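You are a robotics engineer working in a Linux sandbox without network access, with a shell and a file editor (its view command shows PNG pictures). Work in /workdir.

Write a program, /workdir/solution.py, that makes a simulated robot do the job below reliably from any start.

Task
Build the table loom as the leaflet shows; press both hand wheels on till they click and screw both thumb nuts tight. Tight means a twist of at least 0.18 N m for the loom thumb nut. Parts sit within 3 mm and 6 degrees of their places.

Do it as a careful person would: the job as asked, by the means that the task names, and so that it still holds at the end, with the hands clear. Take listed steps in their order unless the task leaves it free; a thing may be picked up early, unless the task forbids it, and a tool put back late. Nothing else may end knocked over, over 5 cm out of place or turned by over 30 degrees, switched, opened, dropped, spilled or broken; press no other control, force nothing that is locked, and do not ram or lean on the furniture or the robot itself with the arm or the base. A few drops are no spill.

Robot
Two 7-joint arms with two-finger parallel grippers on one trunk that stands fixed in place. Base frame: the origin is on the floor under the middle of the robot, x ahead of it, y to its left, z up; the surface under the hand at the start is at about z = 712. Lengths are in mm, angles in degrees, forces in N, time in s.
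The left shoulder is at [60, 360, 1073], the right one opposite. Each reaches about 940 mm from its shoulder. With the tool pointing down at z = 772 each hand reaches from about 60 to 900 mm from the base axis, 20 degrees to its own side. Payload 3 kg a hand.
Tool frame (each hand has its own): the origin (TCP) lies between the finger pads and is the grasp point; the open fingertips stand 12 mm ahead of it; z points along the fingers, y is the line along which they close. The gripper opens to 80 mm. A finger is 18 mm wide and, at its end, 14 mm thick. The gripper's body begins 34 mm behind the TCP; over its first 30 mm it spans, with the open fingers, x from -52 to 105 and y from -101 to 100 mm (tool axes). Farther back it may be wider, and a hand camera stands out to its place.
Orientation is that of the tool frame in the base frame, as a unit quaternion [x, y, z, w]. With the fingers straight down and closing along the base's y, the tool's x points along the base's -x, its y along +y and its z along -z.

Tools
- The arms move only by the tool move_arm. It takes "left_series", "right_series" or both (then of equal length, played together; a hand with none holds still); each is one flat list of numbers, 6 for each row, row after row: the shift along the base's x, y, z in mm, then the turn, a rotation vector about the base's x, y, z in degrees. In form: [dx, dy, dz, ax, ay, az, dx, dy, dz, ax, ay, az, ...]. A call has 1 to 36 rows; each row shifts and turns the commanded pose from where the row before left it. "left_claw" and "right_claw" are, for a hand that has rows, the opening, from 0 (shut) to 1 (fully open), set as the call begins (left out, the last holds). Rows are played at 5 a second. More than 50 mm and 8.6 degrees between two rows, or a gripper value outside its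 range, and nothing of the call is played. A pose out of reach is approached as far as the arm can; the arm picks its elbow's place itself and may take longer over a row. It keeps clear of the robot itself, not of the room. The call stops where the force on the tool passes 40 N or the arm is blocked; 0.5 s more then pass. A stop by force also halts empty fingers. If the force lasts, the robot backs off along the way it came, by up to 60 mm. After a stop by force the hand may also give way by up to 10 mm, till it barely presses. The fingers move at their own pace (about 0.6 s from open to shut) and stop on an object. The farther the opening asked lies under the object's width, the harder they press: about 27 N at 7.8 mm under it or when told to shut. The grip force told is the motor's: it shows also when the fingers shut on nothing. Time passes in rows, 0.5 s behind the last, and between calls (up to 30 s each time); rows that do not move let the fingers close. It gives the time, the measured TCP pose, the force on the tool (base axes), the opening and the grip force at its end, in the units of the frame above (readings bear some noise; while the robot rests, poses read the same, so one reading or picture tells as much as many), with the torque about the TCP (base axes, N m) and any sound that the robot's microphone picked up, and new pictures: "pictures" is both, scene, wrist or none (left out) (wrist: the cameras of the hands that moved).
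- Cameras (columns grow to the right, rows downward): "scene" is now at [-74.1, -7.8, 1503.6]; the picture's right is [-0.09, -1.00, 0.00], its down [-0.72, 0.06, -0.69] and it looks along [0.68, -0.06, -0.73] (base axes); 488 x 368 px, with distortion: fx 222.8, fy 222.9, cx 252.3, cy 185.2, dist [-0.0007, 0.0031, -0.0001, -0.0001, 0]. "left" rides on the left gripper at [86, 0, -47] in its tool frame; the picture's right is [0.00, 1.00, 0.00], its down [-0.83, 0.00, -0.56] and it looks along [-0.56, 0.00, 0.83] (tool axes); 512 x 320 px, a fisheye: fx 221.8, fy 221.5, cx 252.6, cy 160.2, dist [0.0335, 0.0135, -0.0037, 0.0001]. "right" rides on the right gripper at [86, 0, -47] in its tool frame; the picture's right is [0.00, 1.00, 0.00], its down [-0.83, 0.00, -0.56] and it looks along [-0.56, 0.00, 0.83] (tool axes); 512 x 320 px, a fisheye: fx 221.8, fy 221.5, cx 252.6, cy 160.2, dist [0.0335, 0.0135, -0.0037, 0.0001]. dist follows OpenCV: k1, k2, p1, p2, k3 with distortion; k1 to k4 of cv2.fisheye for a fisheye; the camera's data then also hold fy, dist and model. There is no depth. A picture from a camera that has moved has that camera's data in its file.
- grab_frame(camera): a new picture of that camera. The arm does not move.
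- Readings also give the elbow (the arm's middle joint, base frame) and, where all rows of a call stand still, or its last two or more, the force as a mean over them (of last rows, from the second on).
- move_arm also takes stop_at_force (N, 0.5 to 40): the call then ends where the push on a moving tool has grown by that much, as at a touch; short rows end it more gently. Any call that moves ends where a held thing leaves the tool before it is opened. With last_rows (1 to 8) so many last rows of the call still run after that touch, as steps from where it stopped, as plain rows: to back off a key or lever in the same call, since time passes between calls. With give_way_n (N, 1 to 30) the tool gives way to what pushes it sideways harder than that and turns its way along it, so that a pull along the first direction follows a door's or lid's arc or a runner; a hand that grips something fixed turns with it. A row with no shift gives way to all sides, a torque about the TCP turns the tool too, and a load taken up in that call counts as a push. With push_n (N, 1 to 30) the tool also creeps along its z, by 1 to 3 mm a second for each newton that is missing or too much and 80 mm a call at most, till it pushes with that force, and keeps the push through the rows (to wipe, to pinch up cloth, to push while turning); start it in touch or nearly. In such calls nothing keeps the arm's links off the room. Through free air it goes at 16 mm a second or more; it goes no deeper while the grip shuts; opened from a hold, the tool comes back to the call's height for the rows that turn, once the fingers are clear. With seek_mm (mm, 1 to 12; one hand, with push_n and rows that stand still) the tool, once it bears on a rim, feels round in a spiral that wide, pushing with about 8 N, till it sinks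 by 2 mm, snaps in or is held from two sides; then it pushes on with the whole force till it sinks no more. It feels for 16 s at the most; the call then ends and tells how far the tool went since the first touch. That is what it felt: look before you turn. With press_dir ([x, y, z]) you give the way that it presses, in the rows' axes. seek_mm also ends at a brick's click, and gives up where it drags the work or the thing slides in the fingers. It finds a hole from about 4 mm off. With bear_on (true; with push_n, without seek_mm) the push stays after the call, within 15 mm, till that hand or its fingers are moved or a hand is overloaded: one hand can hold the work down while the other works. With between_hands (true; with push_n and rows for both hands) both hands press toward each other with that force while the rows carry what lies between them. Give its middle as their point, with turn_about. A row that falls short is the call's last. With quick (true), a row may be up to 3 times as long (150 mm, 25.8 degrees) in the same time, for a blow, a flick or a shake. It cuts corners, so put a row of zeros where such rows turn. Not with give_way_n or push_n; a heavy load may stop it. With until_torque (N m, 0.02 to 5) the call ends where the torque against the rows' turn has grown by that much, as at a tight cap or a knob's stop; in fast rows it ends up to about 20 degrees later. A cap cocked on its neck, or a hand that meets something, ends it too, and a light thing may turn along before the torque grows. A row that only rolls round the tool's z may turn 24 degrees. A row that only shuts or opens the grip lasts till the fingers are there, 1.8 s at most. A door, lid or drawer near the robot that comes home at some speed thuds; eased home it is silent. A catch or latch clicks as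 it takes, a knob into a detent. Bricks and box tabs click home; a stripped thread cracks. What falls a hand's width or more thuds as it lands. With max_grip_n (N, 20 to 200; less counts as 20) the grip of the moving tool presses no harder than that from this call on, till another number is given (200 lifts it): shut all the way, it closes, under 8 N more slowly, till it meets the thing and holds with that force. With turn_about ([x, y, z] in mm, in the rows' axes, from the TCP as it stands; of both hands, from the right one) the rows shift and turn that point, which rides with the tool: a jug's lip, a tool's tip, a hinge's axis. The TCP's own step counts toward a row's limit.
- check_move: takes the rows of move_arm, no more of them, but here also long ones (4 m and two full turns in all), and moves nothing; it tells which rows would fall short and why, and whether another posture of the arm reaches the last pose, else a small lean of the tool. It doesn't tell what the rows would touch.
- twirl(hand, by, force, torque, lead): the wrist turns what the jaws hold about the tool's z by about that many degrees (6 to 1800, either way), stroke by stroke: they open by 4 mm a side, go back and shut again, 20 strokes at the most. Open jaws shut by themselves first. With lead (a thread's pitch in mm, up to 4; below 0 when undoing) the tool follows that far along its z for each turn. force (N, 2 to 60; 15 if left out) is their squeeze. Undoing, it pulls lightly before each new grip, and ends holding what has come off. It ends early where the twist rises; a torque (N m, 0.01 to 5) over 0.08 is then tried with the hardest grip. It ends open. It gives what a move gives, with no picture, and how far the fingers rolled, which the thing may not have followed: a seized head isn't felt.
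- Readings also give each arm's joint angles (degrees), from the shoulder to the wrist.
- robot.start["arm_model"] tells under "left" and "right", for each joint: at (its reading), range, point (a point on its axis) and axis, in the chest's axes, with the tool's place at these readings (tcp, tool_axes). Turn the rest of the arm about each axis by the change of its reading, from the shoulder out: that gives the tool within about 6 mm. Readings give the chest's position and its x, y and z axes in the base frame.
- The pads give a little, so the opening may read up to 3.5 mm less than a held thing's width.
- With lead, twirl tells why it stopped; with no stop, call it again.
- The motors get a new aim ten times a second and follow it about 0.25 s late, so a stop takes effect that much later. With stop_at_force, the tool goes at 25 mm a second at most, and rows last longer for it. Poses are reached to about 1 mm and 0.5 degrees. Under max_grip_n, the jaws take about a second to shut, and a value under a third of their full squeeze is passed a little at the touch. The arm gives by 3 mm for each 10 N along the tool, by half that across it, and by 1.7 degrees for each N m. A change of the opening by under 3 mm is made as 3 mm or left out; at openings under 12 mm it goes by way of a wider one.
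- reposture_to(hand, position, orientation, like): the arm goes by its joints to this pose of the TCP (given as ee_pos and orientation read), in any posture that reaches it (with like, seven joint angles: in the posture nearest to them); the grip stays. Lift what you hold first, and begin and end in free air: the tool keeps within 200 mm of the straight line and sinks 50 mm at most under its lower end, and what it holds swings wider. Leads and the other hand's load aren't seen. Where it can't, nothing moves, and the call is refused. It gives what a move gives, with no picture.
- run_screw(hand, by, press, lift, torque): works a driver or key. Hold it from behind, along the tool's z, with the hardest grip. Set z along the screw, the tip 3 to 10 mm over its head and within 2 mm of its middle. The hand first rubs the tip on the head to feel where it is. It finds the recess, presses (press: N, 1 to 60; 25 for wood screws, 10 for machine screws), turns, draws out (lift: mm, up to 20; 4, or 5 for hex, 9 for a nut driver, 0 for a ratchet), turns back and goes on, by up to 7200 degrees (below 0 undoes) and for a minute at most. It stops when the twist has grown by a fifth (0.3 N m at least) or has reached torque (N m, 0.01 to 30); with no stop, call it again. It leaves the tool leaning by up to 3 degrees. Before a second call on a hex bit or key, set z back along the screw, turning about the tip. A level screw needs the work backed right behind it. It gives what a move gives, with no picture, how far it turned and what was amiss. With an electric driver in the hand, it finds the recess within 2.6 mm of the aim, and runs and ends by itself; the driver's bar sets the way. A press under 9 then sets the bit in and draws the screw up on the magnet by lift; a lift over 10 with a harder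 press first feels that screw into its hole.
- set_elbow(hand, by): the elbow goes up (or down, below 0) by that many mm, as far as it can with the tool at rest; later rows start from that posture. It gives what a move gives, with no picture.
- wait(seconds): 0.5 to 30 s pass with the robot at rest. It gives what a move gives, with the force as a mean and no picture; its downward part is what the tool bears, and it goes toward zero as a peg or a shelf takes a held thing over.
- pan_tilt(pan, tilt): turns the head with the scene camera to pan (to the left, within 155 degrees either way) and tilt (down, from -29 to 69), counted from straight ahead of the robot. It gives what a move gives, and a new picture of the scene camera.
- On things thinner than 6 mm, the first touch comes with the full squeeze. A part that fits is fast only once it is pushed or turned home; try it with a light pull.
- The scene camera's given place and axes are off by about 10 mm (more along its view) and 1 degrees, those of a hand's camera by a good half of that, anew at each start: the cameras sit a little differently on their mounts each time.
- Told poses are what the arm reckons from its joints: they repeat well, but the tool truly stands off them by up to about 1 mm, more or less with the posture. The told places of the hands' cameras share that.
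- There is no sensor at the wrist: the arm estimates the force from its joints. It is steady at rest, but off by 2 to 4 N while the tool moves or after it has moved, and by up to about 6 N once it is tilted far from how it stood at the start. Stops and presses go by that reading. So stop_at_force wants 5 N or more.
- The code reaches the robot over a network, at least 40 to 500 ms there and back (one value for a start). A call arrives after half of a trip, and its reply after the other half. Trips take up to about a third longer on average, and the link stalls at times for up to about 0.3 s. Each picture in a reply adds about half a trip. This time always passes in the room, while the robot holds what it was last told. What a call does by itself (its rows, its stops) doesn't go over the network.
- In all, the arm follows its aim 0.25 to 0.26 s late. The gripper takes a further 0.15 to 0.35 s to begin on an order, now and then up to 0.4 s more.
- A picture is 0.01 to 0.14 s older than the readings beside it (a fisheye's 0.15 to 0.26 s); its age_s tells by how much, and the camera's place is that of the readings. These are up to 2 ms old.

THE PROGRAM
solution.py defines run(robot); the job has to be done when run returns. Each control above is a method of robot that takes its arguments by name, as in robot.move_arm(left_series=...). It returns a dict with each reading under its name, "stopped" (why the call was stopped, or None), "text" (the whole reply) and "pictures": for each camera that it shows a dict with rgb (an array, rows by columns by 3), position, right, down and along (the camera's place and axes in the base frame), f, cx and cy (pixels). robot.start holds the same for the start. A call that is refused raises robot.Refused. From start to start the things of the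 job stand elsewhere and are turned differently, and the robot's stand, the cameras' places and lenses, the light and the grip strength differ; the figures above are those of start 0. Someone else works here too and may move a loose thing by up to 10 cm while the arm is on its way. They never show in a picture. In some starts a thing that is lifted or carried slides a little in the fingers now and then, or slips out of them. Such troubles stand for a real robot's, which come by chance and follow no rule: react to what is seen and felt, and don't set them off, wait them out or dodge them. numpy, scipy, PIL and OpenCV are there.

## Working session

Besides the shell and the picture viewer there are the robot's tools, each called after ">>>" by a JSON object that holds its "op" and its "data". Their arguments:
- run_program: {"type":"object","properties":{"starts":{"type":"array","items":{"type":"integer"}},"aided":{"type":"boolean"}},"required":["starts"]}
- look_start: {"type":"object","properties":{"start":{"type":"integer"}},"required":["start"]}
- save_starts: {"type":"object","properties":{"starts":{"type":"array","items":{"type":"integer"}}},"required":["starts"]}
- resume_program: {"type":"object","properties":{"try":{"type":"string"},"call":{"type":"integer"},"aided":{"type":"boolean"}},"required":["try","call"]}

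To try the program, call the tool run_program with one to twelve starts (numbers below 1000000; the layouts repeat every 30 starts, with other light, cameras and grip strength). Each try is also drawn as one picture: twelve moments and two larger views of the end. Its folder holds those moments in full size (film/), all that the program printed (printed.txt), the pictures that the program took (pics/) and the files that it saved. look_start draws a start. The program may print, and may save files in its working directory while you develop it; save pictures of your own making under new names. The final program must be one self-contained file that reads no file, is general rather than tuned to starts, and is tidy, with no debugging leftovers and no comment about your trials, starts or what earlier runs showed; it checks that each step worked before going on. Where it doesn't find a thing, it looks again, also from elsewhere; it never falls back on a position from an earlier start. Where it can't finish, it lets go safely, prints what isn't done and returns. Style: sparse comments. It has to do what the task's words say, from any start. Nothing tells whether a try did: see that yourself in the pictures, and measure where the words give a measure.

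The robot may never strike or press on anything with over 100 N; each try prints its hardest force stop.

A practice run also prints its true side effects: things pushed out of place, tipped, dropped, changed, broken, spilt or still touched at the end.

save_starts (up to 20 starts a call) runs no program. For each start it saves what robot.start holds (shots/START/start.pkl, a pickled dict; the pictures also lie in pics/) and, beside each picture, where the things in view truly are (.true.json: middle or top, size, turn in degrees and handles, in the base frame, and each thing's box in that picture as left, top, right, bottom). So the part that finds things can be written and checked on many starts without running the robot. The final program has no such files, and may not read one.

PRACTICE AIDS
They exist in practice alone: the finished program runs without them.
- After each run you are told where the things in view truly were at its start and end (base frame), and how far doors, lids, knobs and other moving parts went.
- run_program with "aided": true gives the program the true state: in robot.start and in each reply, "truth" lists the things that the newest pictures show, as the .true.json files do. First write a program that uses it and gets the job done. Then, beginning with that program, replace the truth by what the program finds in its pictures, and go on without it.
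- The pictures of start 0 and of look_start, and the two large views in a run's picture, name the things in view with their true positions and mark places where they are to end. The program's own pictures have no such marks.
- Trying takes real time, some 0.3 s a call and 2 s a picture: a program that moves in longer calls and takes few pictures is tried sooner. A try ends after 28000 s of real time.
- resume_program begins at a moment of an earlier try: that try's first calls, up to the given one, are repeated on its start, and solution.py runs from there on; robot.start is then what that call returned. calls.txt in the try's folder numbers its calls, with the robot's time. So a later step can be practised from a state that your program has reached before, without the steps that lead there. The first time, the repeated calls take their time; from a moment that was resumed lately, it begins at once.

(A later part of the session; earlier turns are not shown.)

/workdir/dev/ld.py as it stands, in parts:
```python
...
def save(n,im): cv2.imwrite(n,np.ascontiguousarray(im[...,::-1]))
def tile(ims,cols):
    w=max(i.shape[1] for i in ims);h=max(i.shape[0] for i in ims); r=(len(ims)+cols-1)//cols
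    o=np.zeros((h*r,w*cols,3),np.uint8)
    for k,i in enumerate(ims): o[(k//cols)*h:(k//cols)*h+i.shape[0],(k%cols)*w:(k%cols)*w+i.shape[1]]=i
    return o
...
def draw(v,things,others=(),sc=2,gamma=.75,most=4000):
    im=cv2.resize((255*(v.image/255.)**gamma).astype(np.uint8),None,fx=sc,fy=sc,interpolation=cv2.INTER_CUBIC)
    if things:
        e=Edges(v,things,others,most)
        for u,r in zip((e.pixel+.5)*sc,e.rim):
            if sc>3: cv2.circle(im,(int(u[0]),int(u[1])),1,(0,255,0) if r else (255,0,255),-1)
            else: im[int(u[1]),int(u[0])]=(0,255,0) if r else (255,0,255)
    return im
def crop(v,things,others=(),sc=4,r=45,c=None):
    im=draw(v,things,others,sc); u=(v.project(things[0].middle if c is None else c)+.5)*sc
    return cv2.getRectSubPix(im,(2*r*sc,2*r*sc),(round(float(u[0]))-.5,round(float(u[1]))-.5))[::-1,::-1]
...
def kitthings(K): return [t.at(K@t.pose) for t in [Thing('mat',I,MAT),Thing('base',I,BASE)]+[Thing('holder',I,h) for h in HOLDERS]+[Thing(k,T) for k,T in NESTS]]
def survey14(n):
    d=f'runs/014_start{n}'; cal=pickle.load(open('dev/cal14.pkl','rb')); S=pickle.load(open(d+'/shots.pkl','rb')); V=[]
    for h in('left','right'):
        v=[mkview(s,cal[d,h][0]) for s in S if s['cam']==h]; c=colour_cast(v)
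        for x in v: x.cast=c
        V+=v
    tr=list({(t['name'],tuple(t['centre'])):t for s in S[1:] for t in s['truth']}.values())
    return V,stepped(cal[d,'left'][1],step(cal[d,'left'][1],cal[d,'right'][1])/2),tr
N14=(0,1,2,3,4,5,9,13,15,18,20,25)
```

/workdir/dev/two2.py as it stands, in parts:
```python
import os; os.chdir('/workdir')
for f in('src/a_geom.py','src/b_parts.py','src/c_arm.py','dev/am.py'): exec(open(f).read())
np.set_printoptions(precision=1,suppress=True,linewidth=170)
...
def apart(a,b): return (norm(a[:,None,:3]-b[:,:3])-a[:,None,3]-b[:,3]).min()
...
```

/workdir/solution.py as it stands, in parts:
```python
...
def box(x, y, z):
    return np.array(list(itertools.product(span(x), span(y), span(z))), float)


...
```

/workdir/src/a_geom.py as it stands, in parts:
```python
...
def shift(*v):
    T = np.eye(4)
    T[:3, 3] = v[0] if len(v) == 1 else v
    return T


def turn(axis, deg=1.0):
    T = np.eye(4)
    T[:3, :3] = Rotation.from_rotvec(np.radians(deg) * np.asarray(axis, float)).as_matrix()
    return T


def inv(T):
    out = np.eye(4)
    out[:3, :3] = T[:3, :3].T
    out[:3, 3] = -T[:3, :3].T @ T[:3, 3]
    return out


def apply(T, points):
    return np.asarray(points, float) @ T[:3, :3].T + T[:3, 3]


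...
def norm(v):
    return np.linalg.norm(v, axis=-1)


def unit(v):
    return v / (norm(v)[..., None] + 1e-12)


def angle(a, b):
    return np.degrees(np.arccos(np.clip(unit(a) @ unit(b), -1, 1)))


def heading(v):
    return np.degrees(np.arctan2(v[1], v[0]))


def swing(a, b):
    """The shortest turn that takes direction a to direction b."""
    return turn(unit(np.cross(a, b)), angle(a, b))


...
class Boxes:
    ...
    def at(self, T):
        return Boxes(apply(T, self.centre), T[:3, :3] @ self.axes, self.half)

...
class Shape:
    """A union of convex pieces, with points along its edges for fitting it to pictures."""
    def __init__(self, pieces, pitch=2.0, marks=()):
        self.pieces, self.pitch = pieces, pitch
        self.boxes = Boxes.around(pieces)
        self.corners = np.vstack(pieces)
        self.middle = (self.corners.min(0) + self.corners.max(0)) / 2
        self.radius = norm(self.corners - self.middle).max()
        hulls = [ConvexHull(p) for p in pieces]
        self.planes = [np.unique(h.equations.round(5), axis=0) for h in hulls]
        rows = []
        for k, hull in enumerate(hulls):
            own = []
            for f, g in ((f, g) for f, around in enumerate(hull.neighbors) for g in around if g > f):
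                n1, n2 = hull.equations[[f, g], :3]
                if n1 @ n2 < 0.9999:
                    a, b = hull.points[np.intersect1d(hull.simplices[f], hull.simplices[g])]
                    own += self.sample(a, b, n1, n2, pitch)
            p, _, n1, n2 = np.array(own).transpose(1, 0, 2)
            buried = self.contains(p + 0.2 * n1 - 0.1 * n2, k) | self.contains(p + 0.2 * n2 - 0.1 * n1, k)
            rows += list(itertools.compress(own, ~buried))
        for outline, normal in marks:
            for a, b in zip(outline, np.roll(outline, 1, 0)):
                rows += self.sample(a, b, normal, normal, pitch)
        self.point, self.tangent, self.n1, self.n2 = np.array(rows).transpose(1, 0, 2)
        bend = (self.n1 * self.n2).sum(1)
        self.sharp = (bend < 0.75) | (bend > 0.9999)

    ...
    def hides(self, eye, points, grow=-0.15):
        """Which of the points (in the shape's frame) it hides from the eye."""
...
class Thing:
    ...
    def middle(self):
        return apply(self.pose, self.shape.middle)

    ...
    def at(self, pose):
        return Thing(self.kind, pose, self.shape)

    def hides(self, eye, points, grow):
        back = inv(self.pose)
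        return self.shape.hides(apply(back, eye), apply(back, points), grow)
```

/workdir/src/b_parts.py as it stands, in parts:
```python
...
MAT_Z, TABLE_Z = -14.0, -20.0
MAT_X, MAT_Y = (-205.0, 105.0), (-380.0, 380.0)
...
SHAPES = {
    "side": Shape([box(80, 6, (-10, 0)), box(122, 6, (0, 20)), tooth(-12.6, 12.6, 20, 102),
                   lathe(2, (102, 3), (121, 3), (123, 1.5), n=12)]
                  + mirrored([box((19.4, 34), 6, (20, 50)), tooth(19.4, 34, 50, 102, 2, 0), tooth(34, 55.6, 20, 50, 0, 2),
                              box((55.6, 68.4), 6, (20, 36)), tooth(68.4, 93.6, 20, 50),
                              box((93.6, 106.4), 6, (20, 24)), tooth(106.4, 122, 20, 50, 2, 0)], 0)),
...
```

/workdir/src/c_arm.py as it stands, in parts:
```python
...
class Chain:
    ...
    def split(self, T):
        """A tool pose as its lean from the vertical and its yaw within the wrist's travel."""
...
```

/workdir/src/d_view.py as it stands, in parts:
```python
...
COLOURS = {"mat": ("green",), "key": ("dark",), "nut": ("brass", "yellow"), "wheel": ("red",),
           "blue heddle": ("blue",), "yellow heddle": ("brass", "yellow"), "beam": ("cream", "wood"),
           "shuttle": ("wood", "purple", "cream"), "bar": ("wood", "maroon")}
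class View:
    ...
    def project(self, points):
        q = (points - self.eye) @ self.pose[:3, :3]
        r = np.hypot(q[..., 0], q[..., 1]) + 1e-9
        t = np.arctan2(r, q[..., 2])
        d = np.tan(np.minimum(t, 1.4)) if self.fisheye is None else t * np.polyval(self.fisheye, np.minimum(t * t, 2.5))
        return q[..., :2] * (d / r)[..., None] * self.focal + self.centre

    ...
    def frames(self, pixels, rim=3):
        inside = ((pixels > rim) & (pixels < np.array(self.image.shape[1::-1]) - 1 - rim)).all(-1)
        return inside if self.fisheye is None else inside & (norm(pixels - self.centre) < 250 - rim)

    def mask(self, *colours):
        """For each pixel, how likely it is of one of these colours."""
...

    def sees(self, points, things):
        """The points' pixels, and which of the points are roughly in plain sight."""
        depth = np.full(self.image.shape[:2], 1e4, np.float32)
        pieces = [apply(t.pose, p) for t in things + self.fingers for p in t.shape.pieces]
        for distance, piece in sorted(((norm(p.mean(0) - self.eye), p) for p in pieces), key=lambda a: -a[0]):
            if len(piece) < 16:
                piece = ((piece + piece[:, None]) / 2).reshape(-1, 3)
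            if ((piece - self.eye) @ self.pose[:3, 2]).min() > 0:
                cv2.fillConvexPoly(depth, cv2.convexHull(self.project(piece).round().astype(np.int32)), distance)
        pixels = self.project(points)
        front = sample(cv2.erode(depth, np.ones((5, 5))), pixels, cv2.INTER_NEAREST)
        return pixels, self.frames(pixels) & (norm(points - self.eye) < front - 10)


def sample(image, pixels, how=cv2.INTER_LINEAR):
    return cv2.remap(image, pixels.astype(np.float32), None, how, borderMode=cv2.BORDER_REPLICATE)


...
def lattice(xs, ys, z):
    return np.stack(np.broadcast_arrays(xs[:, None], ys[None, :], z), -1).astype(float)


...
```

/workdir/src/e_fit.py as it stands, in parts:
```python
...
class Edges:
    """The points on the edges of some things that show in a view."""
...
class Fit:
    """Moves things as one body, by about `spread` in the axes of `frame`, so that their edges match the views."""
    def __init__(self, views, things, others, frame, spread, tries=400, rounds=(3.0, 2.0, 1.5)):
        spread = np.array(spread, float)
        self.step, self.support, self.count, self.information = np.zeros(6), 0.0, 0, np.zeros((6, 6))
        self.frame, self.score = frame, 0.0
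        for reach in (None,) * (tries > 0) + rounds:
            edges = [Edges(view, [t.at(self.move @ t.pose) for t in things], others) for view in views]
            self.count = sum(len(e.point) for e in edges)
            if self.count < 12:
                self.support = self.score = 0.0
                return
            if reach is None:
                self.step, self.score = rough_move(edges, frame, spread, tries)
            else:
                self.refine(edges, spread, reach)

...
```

View /workdir/tmp/a.png

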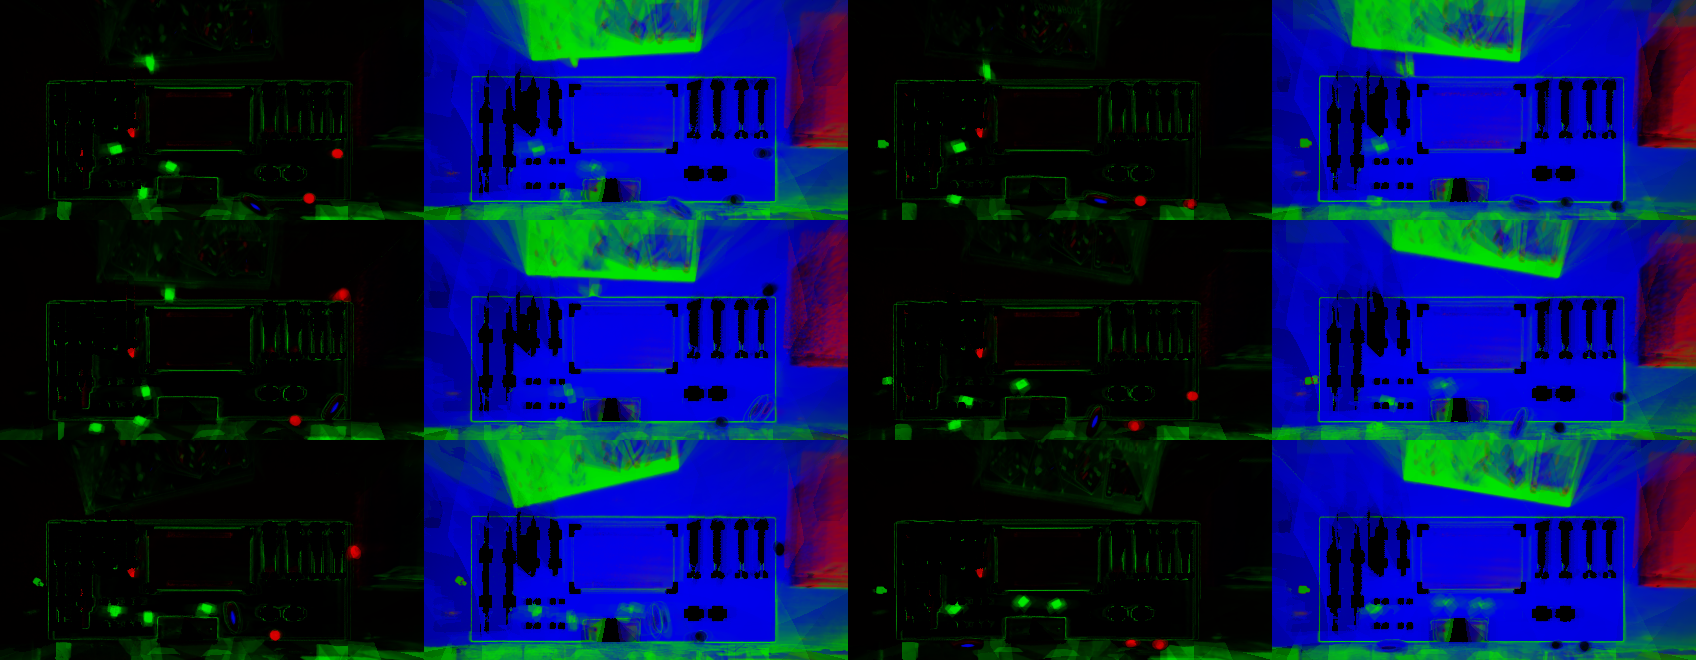

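```bash
cd /workdir; python3 - <<'E'
s=open('src/d_view.py').read()
a=s.index('    def sees(');b=s.index('def sample(')
s=s[:a]+'''    def depths(self, things):
        """For each pixel roughly how far away the nearest of the things is."""
        depth = np.full(self.image.shape[:2], FAR, np.float32)
        pieces = [apply(t.pose, p) for t in things for p in t.shape.skins]
        for distance, piece in sorted(((norm(p - self.eye).min(), p) for p in pieces), key=lambda a: -a[0]):
            piece = piece[(piece - self.eye) @ self.pose[:3, 2] > 0]
            if len(piece) > 2:
                outline = cv2.convexHull((8 * self.project(piece)).astype(np.int32))
                cv2.fillConvexPoly(depth, outline, distance, shift=3)
        return depth

    def sees(self, points, things):
        """The pixels of a lattice of points, and which of the points are in plain sight."""
        pixels = self.project(points)
        front = sample(cv2.erode(self.depths(things + self.fingers), np.ones((5, 5))), pixels, cv2.INTER_NEAREST)
        return pixels, self.frames(pixels) & (norm(points - self.eye) < front)


FAR = 1e4


'''+s[b:]
open('src/d_view.py','w').write(s)
s=open('src/a_geom.py').read()
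s=s.replace('''        hulls = [ConvexHull(p) for p in pieces]
''','''        self.skins = [np.unique((p + p[:, None]).reshape(-1, 3) / 2, axis=0) if len(p) < 16 else p for p in pieces]
        hulls = [ConvexHull(p) for p in pieces]
''')
open('src/a_geom.py','w').write(s)
s=open('src/e_fit.py').read()
s=s.replace('''        self.frame, self.score = frame, 0.0
''','''        self.frame, self.score = frame, 0.0
        middles = np.array([t.middle for t in things])
        girth = max(t.shape.radius for t in things) + 2 * spread[:3].max()
        screens = [[t for t in others if t.hides(view.eye, middles, girth).any()] for view in views]
''').replace('''            edges = [Edges(view, [t.at(self.move @ t.pose) for t in things], others) for view in views]
''','''            moved = [t.at(self.move @ t.pose) for t in things]
            edges = [Edges(view, moved, screen) for view, screen in zip(views, screens)]
''')
open('src/e_fit.py','w').write(s)
E
cat > src/f_find.py <<'E'

# ---------------------------------------------------------------- finding loose things

# How each kind of thing may lie: its own direction that points up, and the yaws that tell it apart.
HALF, FULL = range(0, 180, 20), range(0, 360, 20)
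RESTS = {
    "key": [(Z, HALF), (X, FULL), (Y, FULL), (unit(X + Z), FULL), (-Z, HALF)],
    "nut": [(Z, [0]), (-Z, [0]), (unit(X + 1.7 * Z), range(0, 360, 45)), (X, HALF)],
    "shuttle": [(Z, HALF), (unit(Y + 2.5 * Z), FULL), (Y, FULL), (-Z, HALF)],
    "wheel": [(Z, FULL), (X, [0]), (-X, [0])],
    "beam": [(Z, range(0, 360, 10))],
    "rod": [(Z, range(0, 180, 10))],
    "bar": [(Z, range(0, 180, 10)), (-Z, range(0, 180, 10))],
}
# The colours that give each kind away, how high they lie and how wide their patch is.
SIGNS = {"key": (("dark",), 14, 7), "nut": (("brass", "yellow"), 9, 7), "shuttle": (("purple",), 16, 4),
         "wheel": (("red",), 15, 9), "beam": (("cream",), 13, 20), "blue heddle": (("blue",), 20, 25),
         "yellow heddle": (("yellow",), 20, 25)}


def upright(up):
    return turn(X, 180) if up @ Z < -0.999 else swing(up, Z)


def ground(points):
    """The height of the table, the mat or the base under points in the kit's frame."""
    x, y = points[..., 0], np.abs(points[..., 1])
    on_mat = (x > MAT_X[0]) & (x < MAT_X[1]) & (y < MAT_Y[1])
    return np.where((np.abs(x) < 75) & (y < 125), 0, np.where(on_mat, MAT_Z, TABLE_Z))


def votes(views, points, colours, things):
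    """For each point of a lattice the share of the views that show one of the colours there."""
    yes, total = 0, 0.3
    for view in views:
        pixels, seen = view.sees(points, things)
        weight = seen * (250 / norm(points - view.eye)) ** 2
        yes, total = yes + weight * sample(view.mask(*colours), pixels), total + weight
    return (yes / total).astype(np.float32)


def spots(kind, views, kit, things):
    """Where things of this kind may lie, the likeliest place first."""
    colours, height, size = SIGNS[kind]
    cell = 2.5
    points = lattice(np.arange(-232, 230, cell), np.arange(-520, 520, cell), 0)
    points[..., 2] = cv2.blur(ground(points), (7, 7)) + height
    points = apply(kit, points)
    share = votes(views, points, colours, things) ** 2
    blob = cv2.GaussianBlur(share, (0, 0), size / cell) - 0.7 * cv2.GaussianBlur(share, (0, 0), 3 * size / cell)
    peaks = np.argwhere((blob == cv2.dilate(blob, np.ones((15, 15)))) & (blob > 0.04))
    return sorted(((blob[i, j], points[i, j]) for i, j in peaks), key=lambda p: -p[0])


def filling(thing, views, others):
    """How much of the thing's outline its colour fills (-1 to 1), and that times the outline's size."""
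    gain = area = whole = 1e-6
    for view in views:
        own = view.depths([thing])
        own = cv2.erode((own < FAR).astype(np.float32), None) * 0.5 + 0.5 * (own < FAR)
        screens = [t for t in others if t.hides(view.eye, thing.middle[None], thing.shape.radius)[0]]
        own *= view.depths(screens + view.fingers) > norm(thing.middle - view.eye) - thing.shape.radius
        gain += (own * (2 * view.mask(*COLOURS.get(thing.kind, ("wood",))) - 1)).sum()
        area += own.sum()
        whole += (thing.shape.radius * view.focal[0] / norm(thing.middle - view.eye)) ** 2
    return gain / area, gain / whole


def identify(kind, spot, views, kit, others):
    """The likeliest poses of a thing of this kind near a spot, with their marks."""
    shape, floor = SHAPES[kind], apply(kit, Z * ground(apply(inv(kit), spot)))[2]
    guesses = []
    for up, yaws in RESTS[kind]:
        for yaw in yaws:
            pose = turn(Z, yaw) @ upright(up) @ shift(-shape.middle)
            thing = Thing(kind, shift(*spot[:2], floor - apply(pose, shape.corners)[:, 2].min()) @ pose)
            fit = Fit(views, [thing], others, shift(thing.middle), (3, 3, 2, 3, 3, 6), 160, ())
            guesses.append((fit.score, thing.at(fit.move @ thing.pose)))
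    found = []
    for _, thing in sorted(guesses, key=lambda g: -g[0])[:8]:
        fit = Fit(views, [thing], others, shift(thing.middle), (1.5, 1.5, 1.5, 5, 5, 5), 300, (2.5, 1.5))
        thing = thing.at(fit.move @ thing.pose)
        found.append((fit.support + fit.score, thing, fit.support, fit.score, *filling(thing, views, others)))
    return sorted(found, key=lambda f: -f[0])
E
cat > dev/t10.py <<'E'
exec(open('/workdir/dev/ld.py').read())
ims=[]
for n in [int(a) for a in sys.argv[2:]] or N14:
    V,K,tr=survey14(n); W=kitthings(K)[2:]
    for kind in sys.argv[1].split(','):
        T=[t for t in tr if kind in t['name']]
        for b,p in spots(kind,V,K,W)[:{'key':5,'nut':3,'shuttle':2}[kind]]:
            t0=time.time()
            vs=sorted([v for v in V if v.sees(p[None,None],W)[1].all()],key=lambda v:norm(v.eye-p))[:3]
            if not vs: print(n,kind,b,p,'unseen'); continue
            F=identify(kind,p,vs,K,W); th=F[0][1]; t=min(T,key=lambda t:norm(t['centre']-p))
            alt=[f for f in F if angle(f[1].pose[:3,2],th.pose[:3,2])>25 or (kind!='nut' and 25<angle(f[1].pose[:3,0],th.pose[:3,0])<155)]
            print(n,kind,'%.2f'%b,len(vs),np.array(F[0][2:]),'gap %.2f'%(F[0][0]-alt[0][0] if alt else 9),(th.middle-t['centre']).round(1),'tilt %d/%d yaw %d/%d'%(angle(th.pose[:3,2],Z),t['tilt'],heading(th.pose[:3,0])%180,t['yaw']%180),'%.1fs'%(time.time()-t0))
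            ims+=[crop(v,[th],W,sc=3,r=25) for v in (vs*2)[:2]]
save('tmp/a.png',tile(ims,10))
E
OMP_NUM_THREADS=1 python3 dev/t10.py key
```

```text
0 key 0.58 3 [0.41 0.8  0.78 1.3 ] gap 0.23 [ 0.4 -0.8  1.8] tilt 4/0 yaw 104/103 1.1s
0 key 0.58 3 [0.6  0.86 0.76 1.18] gap 0.29 [ 0.2 -1.6  2.2] tilt 1/0 yaw 64/64 0.8s
0 key 0.55 3 [0.48 0.68 0.69 1.18] gap 0.02 [-0.4 -1.   0.6] tilt 2/0 yaw 171/169 0.9s
0 key 0.54 3 [0.58 0.79 0.61 0.92] gap 0.14 [ 8.7  0.6 -2.5] tilt 46/90 yaw 9/146 0.8s
0 key 0.19 3 [0.19 0.27 0.09 0.2 ] gap 0.01 [-113.1 -431.4   -8.7] tilt 91/0 yaw 96/64 0.8s
1 key 0.57 3 [0.55 0.77 0.73 1.39] gap 0.47 [-0.7 -0.2  1. ] tilt 2/0 yaw 132/133 0.9s
1 key 0.56 3 [0.54 0.8  0.78 1.28] gap 0.30 [-0.9 -0.3  0.5] tilt 2/0 yaw 151/150 1.1s
1 key 0.39 2 [0.64 0.74 0.44 0.61] gap 0.13 [-0.4  2.1 -2.4] tilt 4/90 yaw 3/4 0.8s
1 key 0.13 1 [ 0.46  0.67 -0.05 -0.07] gap 0.24 [-0.6 -1.1  3.8] tilt 4/0 yaw 172/1 0.5s
1 key 0.12 3 [0.19 0.28 0.17 0.33] gap 0.03 [-123.  -337.1   -9.4] tilt 92/0 yaw 127/133 0.8s
2 key 0.58 3 [0.51 0.79 0.82 1.32] gap 0.24 [-0.7 -0.   1.1] tilt 3/0 yaw 110/110 1.1s
2 key 0.52 3 [0.53 0.79 0.52 0.74] gap 0.03 [1.4 2.2 4.6] tilt 40/0 yaw 72/75 1.1s
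2 key 0.48 3 [0.64 0.87 0.6  0.8 ] gap 0.15 [4.9 0.2 1.5] tilt 43/0 yaw 1/0 0.9s
2 key 0.32 1 [0.43 0.79 0.44 0.62] gap 0.14 [-0.6  2.  -2. ] tilt 4/90 yaw 76/153 0.5s
2 key 0.15 3 [0.2  0.29 0.24 0.48] gap 0.01 [ -34.3 -572.4   -3. ] tilt 2/0 yaw 73/75 0.8s
3 key 0.55 3 [0.5  0.84 0.73 1.15] gap 0.42 [-1.  -1.5  0.4] tilt 2/0 yaw 166/167 1.0s
3 key 0.53 3 [0.61 0.84 0.66 1.16] gap 0.45 [-0.5 -0.2  1.9] tilt 1/0 yaw 52/53 0.8s
3 key 0.45 3 [0.54 0.79 0.67 1.08] gap 0.41 [-1.2 -0.6  1.3] tilt 1/0 yaw 177/178 1.0s
3 key 0.43 3 [0.57 0.69 0.51 0.87] gap 0.19 [-1.3 -0.6 -0.4] tilt 2/0 yaw 103/104 1.1s
3 key 0.18 3 [0.21 0.26 0.04 0.08] gap 0.03 [-124.9 -312.5   -7.8] tilt 92/0 yaw 95/53 0.8s
4 key 0.57 3 [0.58 1.   0.76 1.16] gap 0.53 [-0.2 -1.   1. ] tilt 3/0 yaw 10/11 1.0s
4 key 0.53 3 [0.61 0.73 0.48 0.88] gap 0.15 [ 1.  -0.8 -0.2] tilt 4/0 yaw 89/88 0.9s
4 key 0.48 3 [0.5  0.69 0.67 1.22] gap 0.17 [-0.1 -0.4  1.9] tilt 3/0 yaw 62/64 0.9s
4 key 0.44 3 [0.52 0.64 0.27 0.5 ] gap 0.02 [-0.9 -0.8 -0.3] tilt 4/0 yaw 83/82 1.0s
4 key 0.18 3 [0.2  0.3  0.11 0.23] gap 0.00 [-105.2 -486.1   -1.2] tilt 49/0 yaw 44/11 0.8s
5 key 0.56 3 [0.57 0.81 0.58 1.06] gap 0.16 [ 0.6  0.  -0.2] tilt 1/0 yaw 104/106 0.9s
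5 key 0.47 3 [0.47 0.6  0.63 1.21] gap 0.26 [1.5 0.3 2.4] tilt 6/0 yaw 95/102 0.9s
5 key 0.35 1 [0.84 1.11 0.75 0.93] gap 0.43 [1.4 1.4 2.2] tilt 13/0 yaw 1/0 0.4s
5 key 0.33 3 [0.36 0.6  0.18 0.22] gap 0.00 [-1.5 -5.7  3.9] tilt 3/0 yaw 103/2 1.3s
5 key 0.17 3 [0.2  0.24 0.35 0.67] gap 0.03 [ -15.2 -500.3    2. ] tilt 40/0 yaw 62/102 0.8s
9 key 0.56 3 [0.39 0.72 0.49 0.81] gap 0.09 [3.2 0.6 3.8] tilt 46/90 yaw 10/116 0.8s
9 key 0.50 3 [0.65 0.81 0.66 1.09] gap 0.02 [ 1.2 -1.1  0.7] tilt 0/0 yaw 118/118 0.9s
9 key 0.49 3 [0.54 0.65 0.7  1.22] gap 0.08 [-0.2 -0.6  0.3] tilt 1/0 yaw 162/162 0.8s
9 key 0.35 1 [0.65 0.8  0.48 0.76] gap 0.42 [-0.5 -0.6  5.5] tilt 6/90 yaw 9/10 0.5s
9 key 0.18 3 [0.19 0.25 0.01 0.02] gap 0.00 [ -22.8 -488.4   -5.7] tilt 48/0 yaw 121/162 0.7s
13 key 0.58 3 [0.63 0.95 0.77 1.06] gap 0.25 [ 0.4 -0.4  1.2] tilt 3/0 yaw 14/15 0.9s
13 key 0.58 3 [0.54 0.79 0.77 1.29] gap 0.34 [0.6 0.1 1.1] tilt 3/0 yaw 38/38 1.0s
13 key 0.54 3 [0.7  0.78 0.67 1.15] gap 0.41 [0.2 0.1 0.8] tilt 3/0 yaw 4/4 1.3s
13 key 0.53 3 [0.66 0.79 0.61 1.13] gap 0.41 [0.7 0.1 1. ] tilt 3/0 yaw 37/38 1.0s
13 key 0.20 3 [0.23 0.3  0.31 0.63] gap 0.06 [-126.2 -461.4   -4.4] tilt 5/0 yaw 88/15 0.8s
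15 key 0.55 3 [0.6  0.85 0.71 1.24] gap 0.50 [-0.3  0.6  1.7] tilt 0/0 yaw 119/120 0.9s
15 key 0.52 3 [0.64 0.94 0.76 1.17] gap 0.32 [-0.5  1.2  1. ] tilt 5/0 yaw 74/75 1.1s
15 key 0.50 3 [0.61 0.79 0.5  0.84] gap 0.06 [-0.2  0.6  0.7] tilt 2/0 yaw 103/102 1.0s
15 key 0.28 1 [ 0.58  0.65 -0.02 -0.02] gap 0.03 [-0.2  0.9 -1.9] tilt 44/43 yaw 86/90 0.5s
15 key 0.19 3 [0.17 0.27 0.09 0.17] gap 0.00 [-116.3 -412.9   -7.8] tilt 87/0 yaw 100/120 0.8s
18 key 0.59 3 [0.55 0.85 0.82 1.32] gap 0.42 [-0.2  0.5  1.1] tilt 1/0 yaw 149/149 1.1s
18 key 0.51 3 [0.58 0.8  0.73 1.19] gap 0.14 [-0.2  1.4  2.2] tilt 4/0 yaw 89/90 1.1s
18 key 0.45 3 [0.48 0.68 0.61 1.09] gap 0.21 [0.5 0.3 2.3] tilt 3/0 yaw 129/127 1.0s
18 key 0.43 3 [0.48 0.83 0.74 1.31] gap 0.21 [ 0.4 -0.   2.1] tilt 1/0 yaw 85/90 1.0s
18 key 0.12 3 [ 0.2   0.28 -0.06 -0.11] gap 0.02 [ -27.9 -507.2   -4.3] tilt 90/0 yaw 20/127 0.8s
20 key 0.58 3 [0.57 0.86 0.71 1.12] gap 0.25 [ 0.1 -0.2  0.8] tilt 2/0 yaw 2/1 1.0s
20 key 0.56 3 [0.58 0.78 0.78 1.3 ] gap 0.17 [ 0.3 -0.2  1.2] tilt 1/0 yaw 72/71 0.9s
20 key 0.52 3 [0.52 0.75 0.68 1.11] gap 0.31 [-0.1 -0.5  2.1] tilt 90/90 yaw 96/165 1.0s
20 key 0.23 1 [0.57 0.69 0.22 0.28] gap 0.08 [ 0.   1.3 -1.1] tilt 88/90 yaw 85/74 0.5s
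20 key 0.21 3 [ 0.23  0.31 -0.01 -0.02] gap 0.02 [-102.2 -336.9   -5.7] tilt 48/0 yaw 174/71 0.7s
25 key 0.58 3 [0.66 0.81 0.69 1.24] gap 0.42 [-1.3 -0.3  1. ] tilt 1/0 yaw 136/137 0.7s
25 key 0.57 3 [0.66 0.82 0.69 1.18] gap 0.21 [-0.9  0.2  0.2] tilt 2/0 yaw 115/118 0.7s
25 key 0.54 3 [0.54 0.8  0.78 1.34] gap 0.32 [-1.   0.1  0.3] tilt 1/0 yaw 135/134 0.9s
25 key 0.31 1 [0.8  0.88 0.55 0.66] gap 0.00 [-0.4  1.8 -2.6] tilt 80/90 yaw 75/30 0.3s
25 key 0.22 3 [0.21 0.28 0.14 0.29] gap 0.00 [-118.4 -334.1   -9. ] tilt 88/0 yaw 85/118 0.6s
```

View /workdir/tmp/a.png

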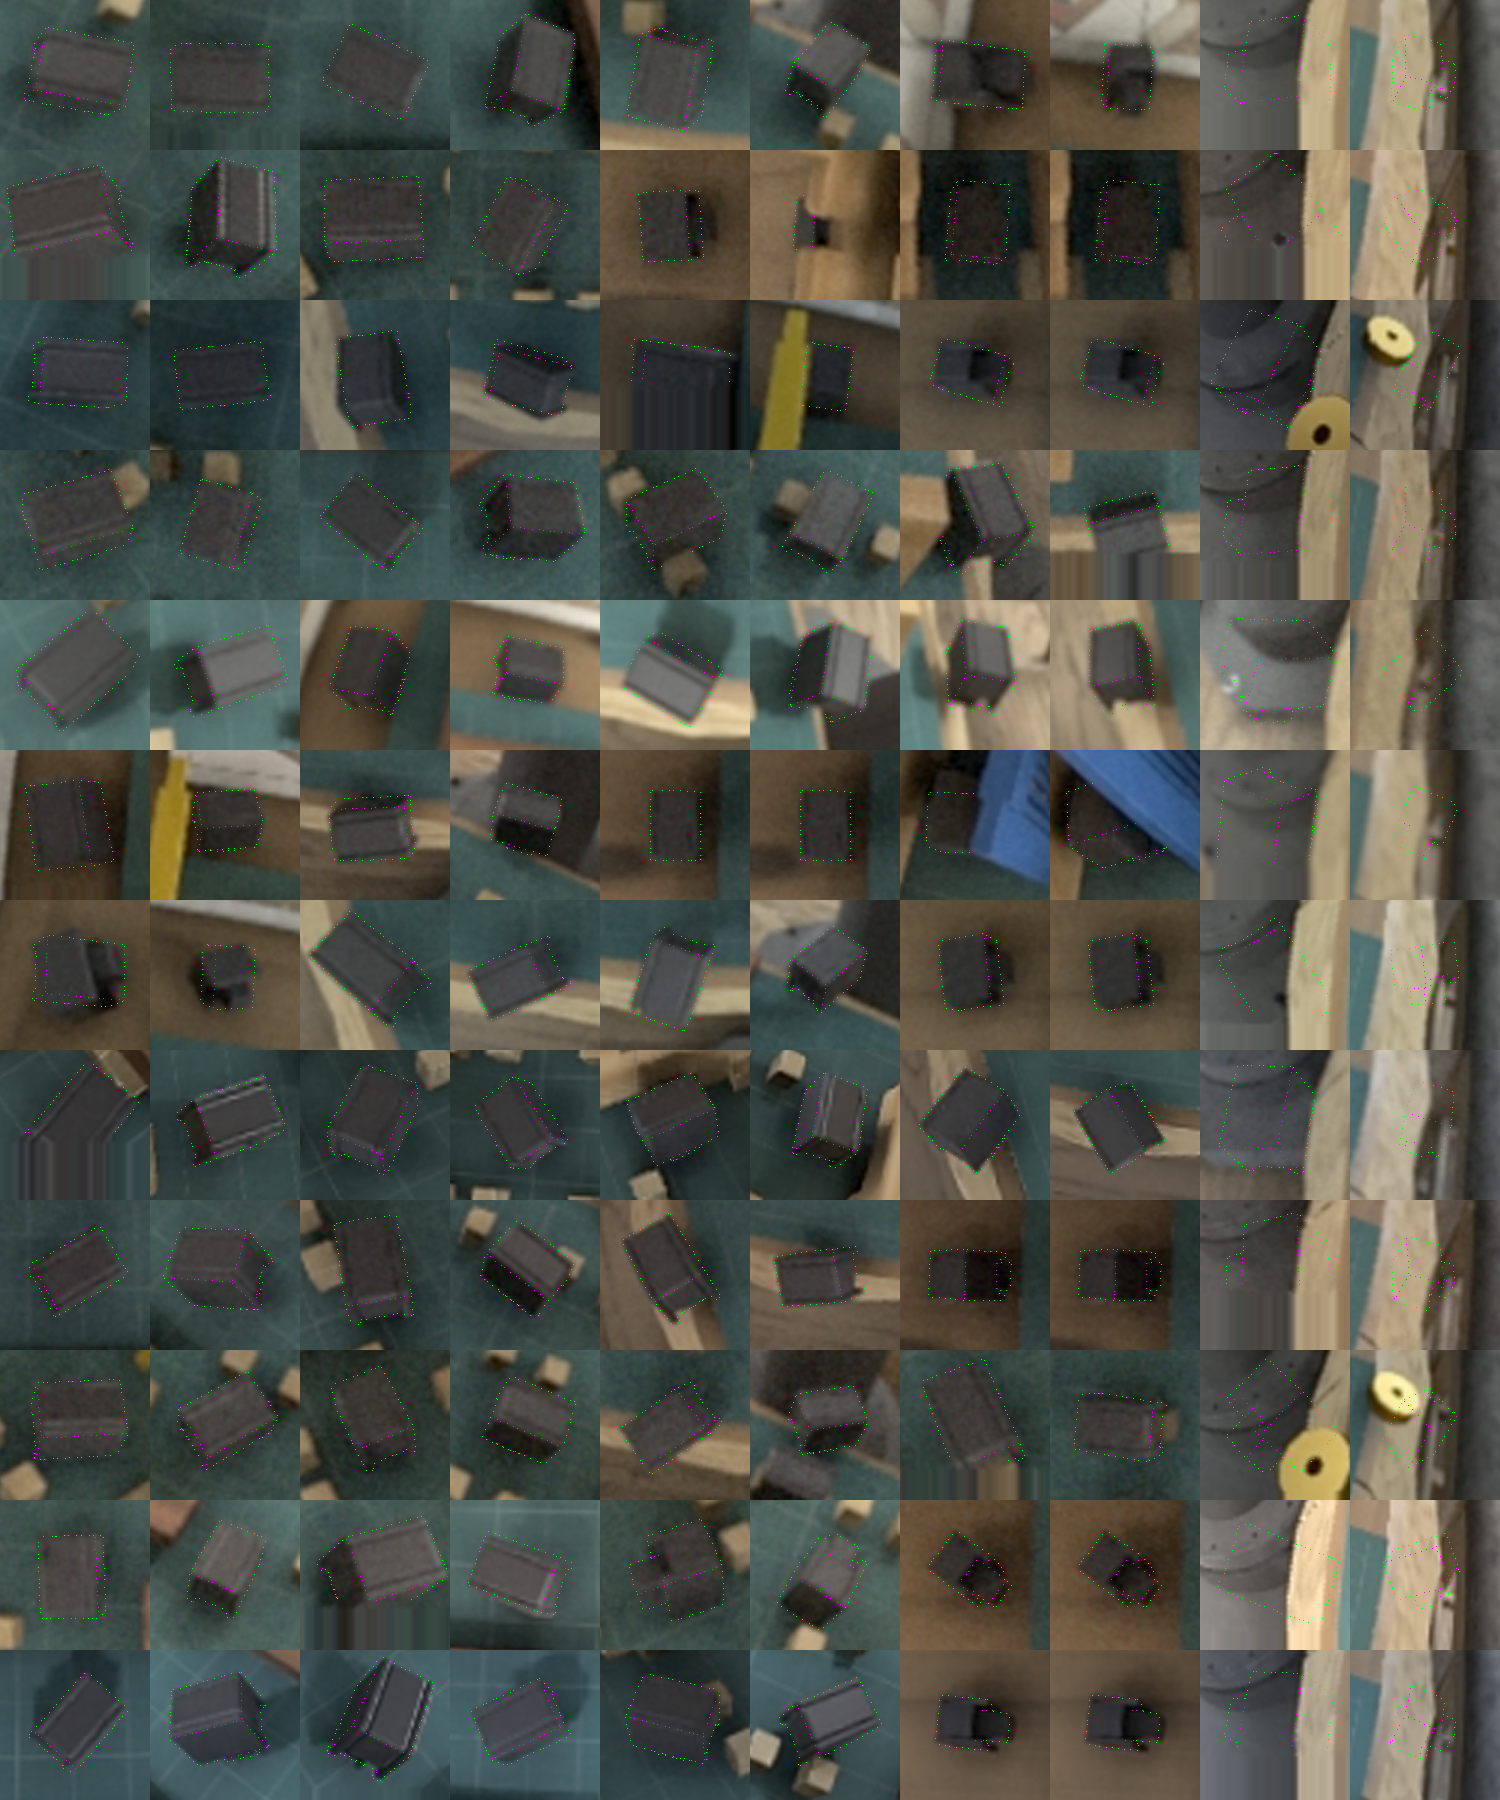

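```bash
cd /workdir; cat >> src/f_find.py <<'E'


def bystanders(views, kit, things):
    """Blocks that stand for the leaflet, which leans back, and for books or the like beside the mat."""
    cell, found = 2.5, []
    floor = lattice(np.arange(-200, 400, cell), np.arange(-680, 680, cell), TABLE_Z + 4)
    off_mat = ground(floor) == TABLE_Z
    for colours, lean in ((("white", "cream", "dark"), 28), (("maroon", "red", "blue"), 0)):
        share = cv2.blur(votes(views, apply(kit, floor), colours, things), (3, 3))
        patch = cv2.morphologyEx(((share > 0.45) & off_mat).astype(np.uint8), cv2.MORPH_CLOSE, np.ones((5, 5)))
        for outline in cv2.findContours(patch, cv2.RETR_EXTERNAL, cv2.CHAIN_APPROX_NONE)[0]:
            if cv2.contourArea(outline) * cell ** 2 < 5000:
                continue
            rim = floor[outline[:, 0, 1], outline[:, 0, 0]]
            away = heading(rim.mean(0) - np.clip(rim.mean(0), (MAT_X[0], MAT_Y[0], 0), (MAT_X[1], MAT_Y[1], 0)))
            lines = []
            for yaw in np.arange(away - 35, away + 35, 0.5):
                x = apply(turn(Z, -yaw), rim)[:, 0]
                lines += [((np.abs(x - d) < 2.5).sum(), yaw, d) for d in x.min() + np.arange(0, 50, 1.0)]
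            _, yaw, distance = max(lines)
            frame = turn(Z, yaw) @ shift(distance, 0, TABLE_Z)
            x, y, _ = apply(inv(frame), rim).T
            ends = y[np.abs(x) < 12].min() - 3, y[np.abs(x) < 12].max() + 3
            frame = kit @ frame @ turn(Y, lean)
            wall = lattice(np.arange(10, 300, 4.0), np.linspace(*ends, 20)[3:-3], 12)[..., ::-1]
            solid = votes(views, apply(frame, wall), colours, things).mean(1)
            height = 330 if lean else 14 + 4 * np.argmax(solid < 0.75 * solid[:5].mean())
            found.append(Thing("bystander", frame, Shape([box((0, 200), ends, (0, height))], 50)))
    return found
E
cat > dev/t11.py <<'E'
exec(open('/workdir/dev/ld.py').read())
ims=[]
for n in N14:
    V,K,tr=survey14(n); W=kitthings(K)[2:]; t=time.time()
    B=bystanders(V,K,W)
    print(n,round(time.time()-t,1),[(round(heading(b.pose[:3,0]),1),round(norm((inv(K)@b.pose)[:2,3])),b.shape.corners.min(0)[1].round(),b.shape.corners.max(0)[1:].round()) for b in B])
    if n in(0,2,4,20,25,9):
      for i in(6,5,8,10):
        v=V[i]; im=np.ascontiguousarray(draw(v,[],sc=1))
        for b in B:
            s=Shape(b.shape.pieces,3)
            for u in v.project(apply(b.pose,s.point)): cv2.circle(im,(int(u[0]),int(u[1])),0,(0,255,0))
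        ims.append(im[::-1,::-1])
save('tmp/a.png',tile(ims,4))
E
OMP_NUM_THREADS=1 python3 dev/t11.py | sed 's/np.float64//g; s/array//g'
```

```text
0 1.4 [((3.0), 160, (-205.0), ([227., 330.])), ((-92.5), 418, (-42.0), ([202., 114.]))]
1 1.3 [((3.5), 151, (-288.0), ([144., 330.])), ((-91.4), 418, (-52.0), ([189., 114.]))]
2 1.3 [((-5.0), 155, (-112.0), ([319., 330.])), ((-90.9), 416, (-61.0), ([190., 106.]))]
3 1.3 [((4.5), 161, (-265.0), ([168., 330.])), ((-91.0), 419, (-58.0), ([188., 114.]))]
4 1.3 [((-2.4), 151, (-176.0), ([255., 330.])), ((-90.9), 421, (-58.0), ([193., 118.]))]
5 1.3 [((1.5), 149, (-257.0), ([182., 330.])), ((-91.0), 421, (-58.0), ([193., 110.]))]
9 1.3 [((-1.9), 178, (-202.0), ([232., 330.])), ((-90.4), 421, (-62.0), ([179., 114.]))]
13 1.3 [((-1.9), 163, (-252.0), ([182., 330.])), ((-93.0), 416, (-43.0), ([213., 110.]))]
15 1.2 [((-10.0), 188, (-194.0), ([241., 330.])), ((-90.5), 421, (-62.0), ([189., 114.]))]
18 1.3 [((7.5), 171, (-320.0), ([113., 330.])), ((-91.0), 421, (-58.0), ([191., 118.]))]
20 1.3 [((13.1), 186, (-192.0), ([239., 330.])), ((-89.4), 428, (-72.0), ([177., 114.]))]
25 1.3 [((-9.5), 168, (-226.0), ([205., 330.])), ((-90.5), 419, (-62.0), ([189., 114.]))]
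```

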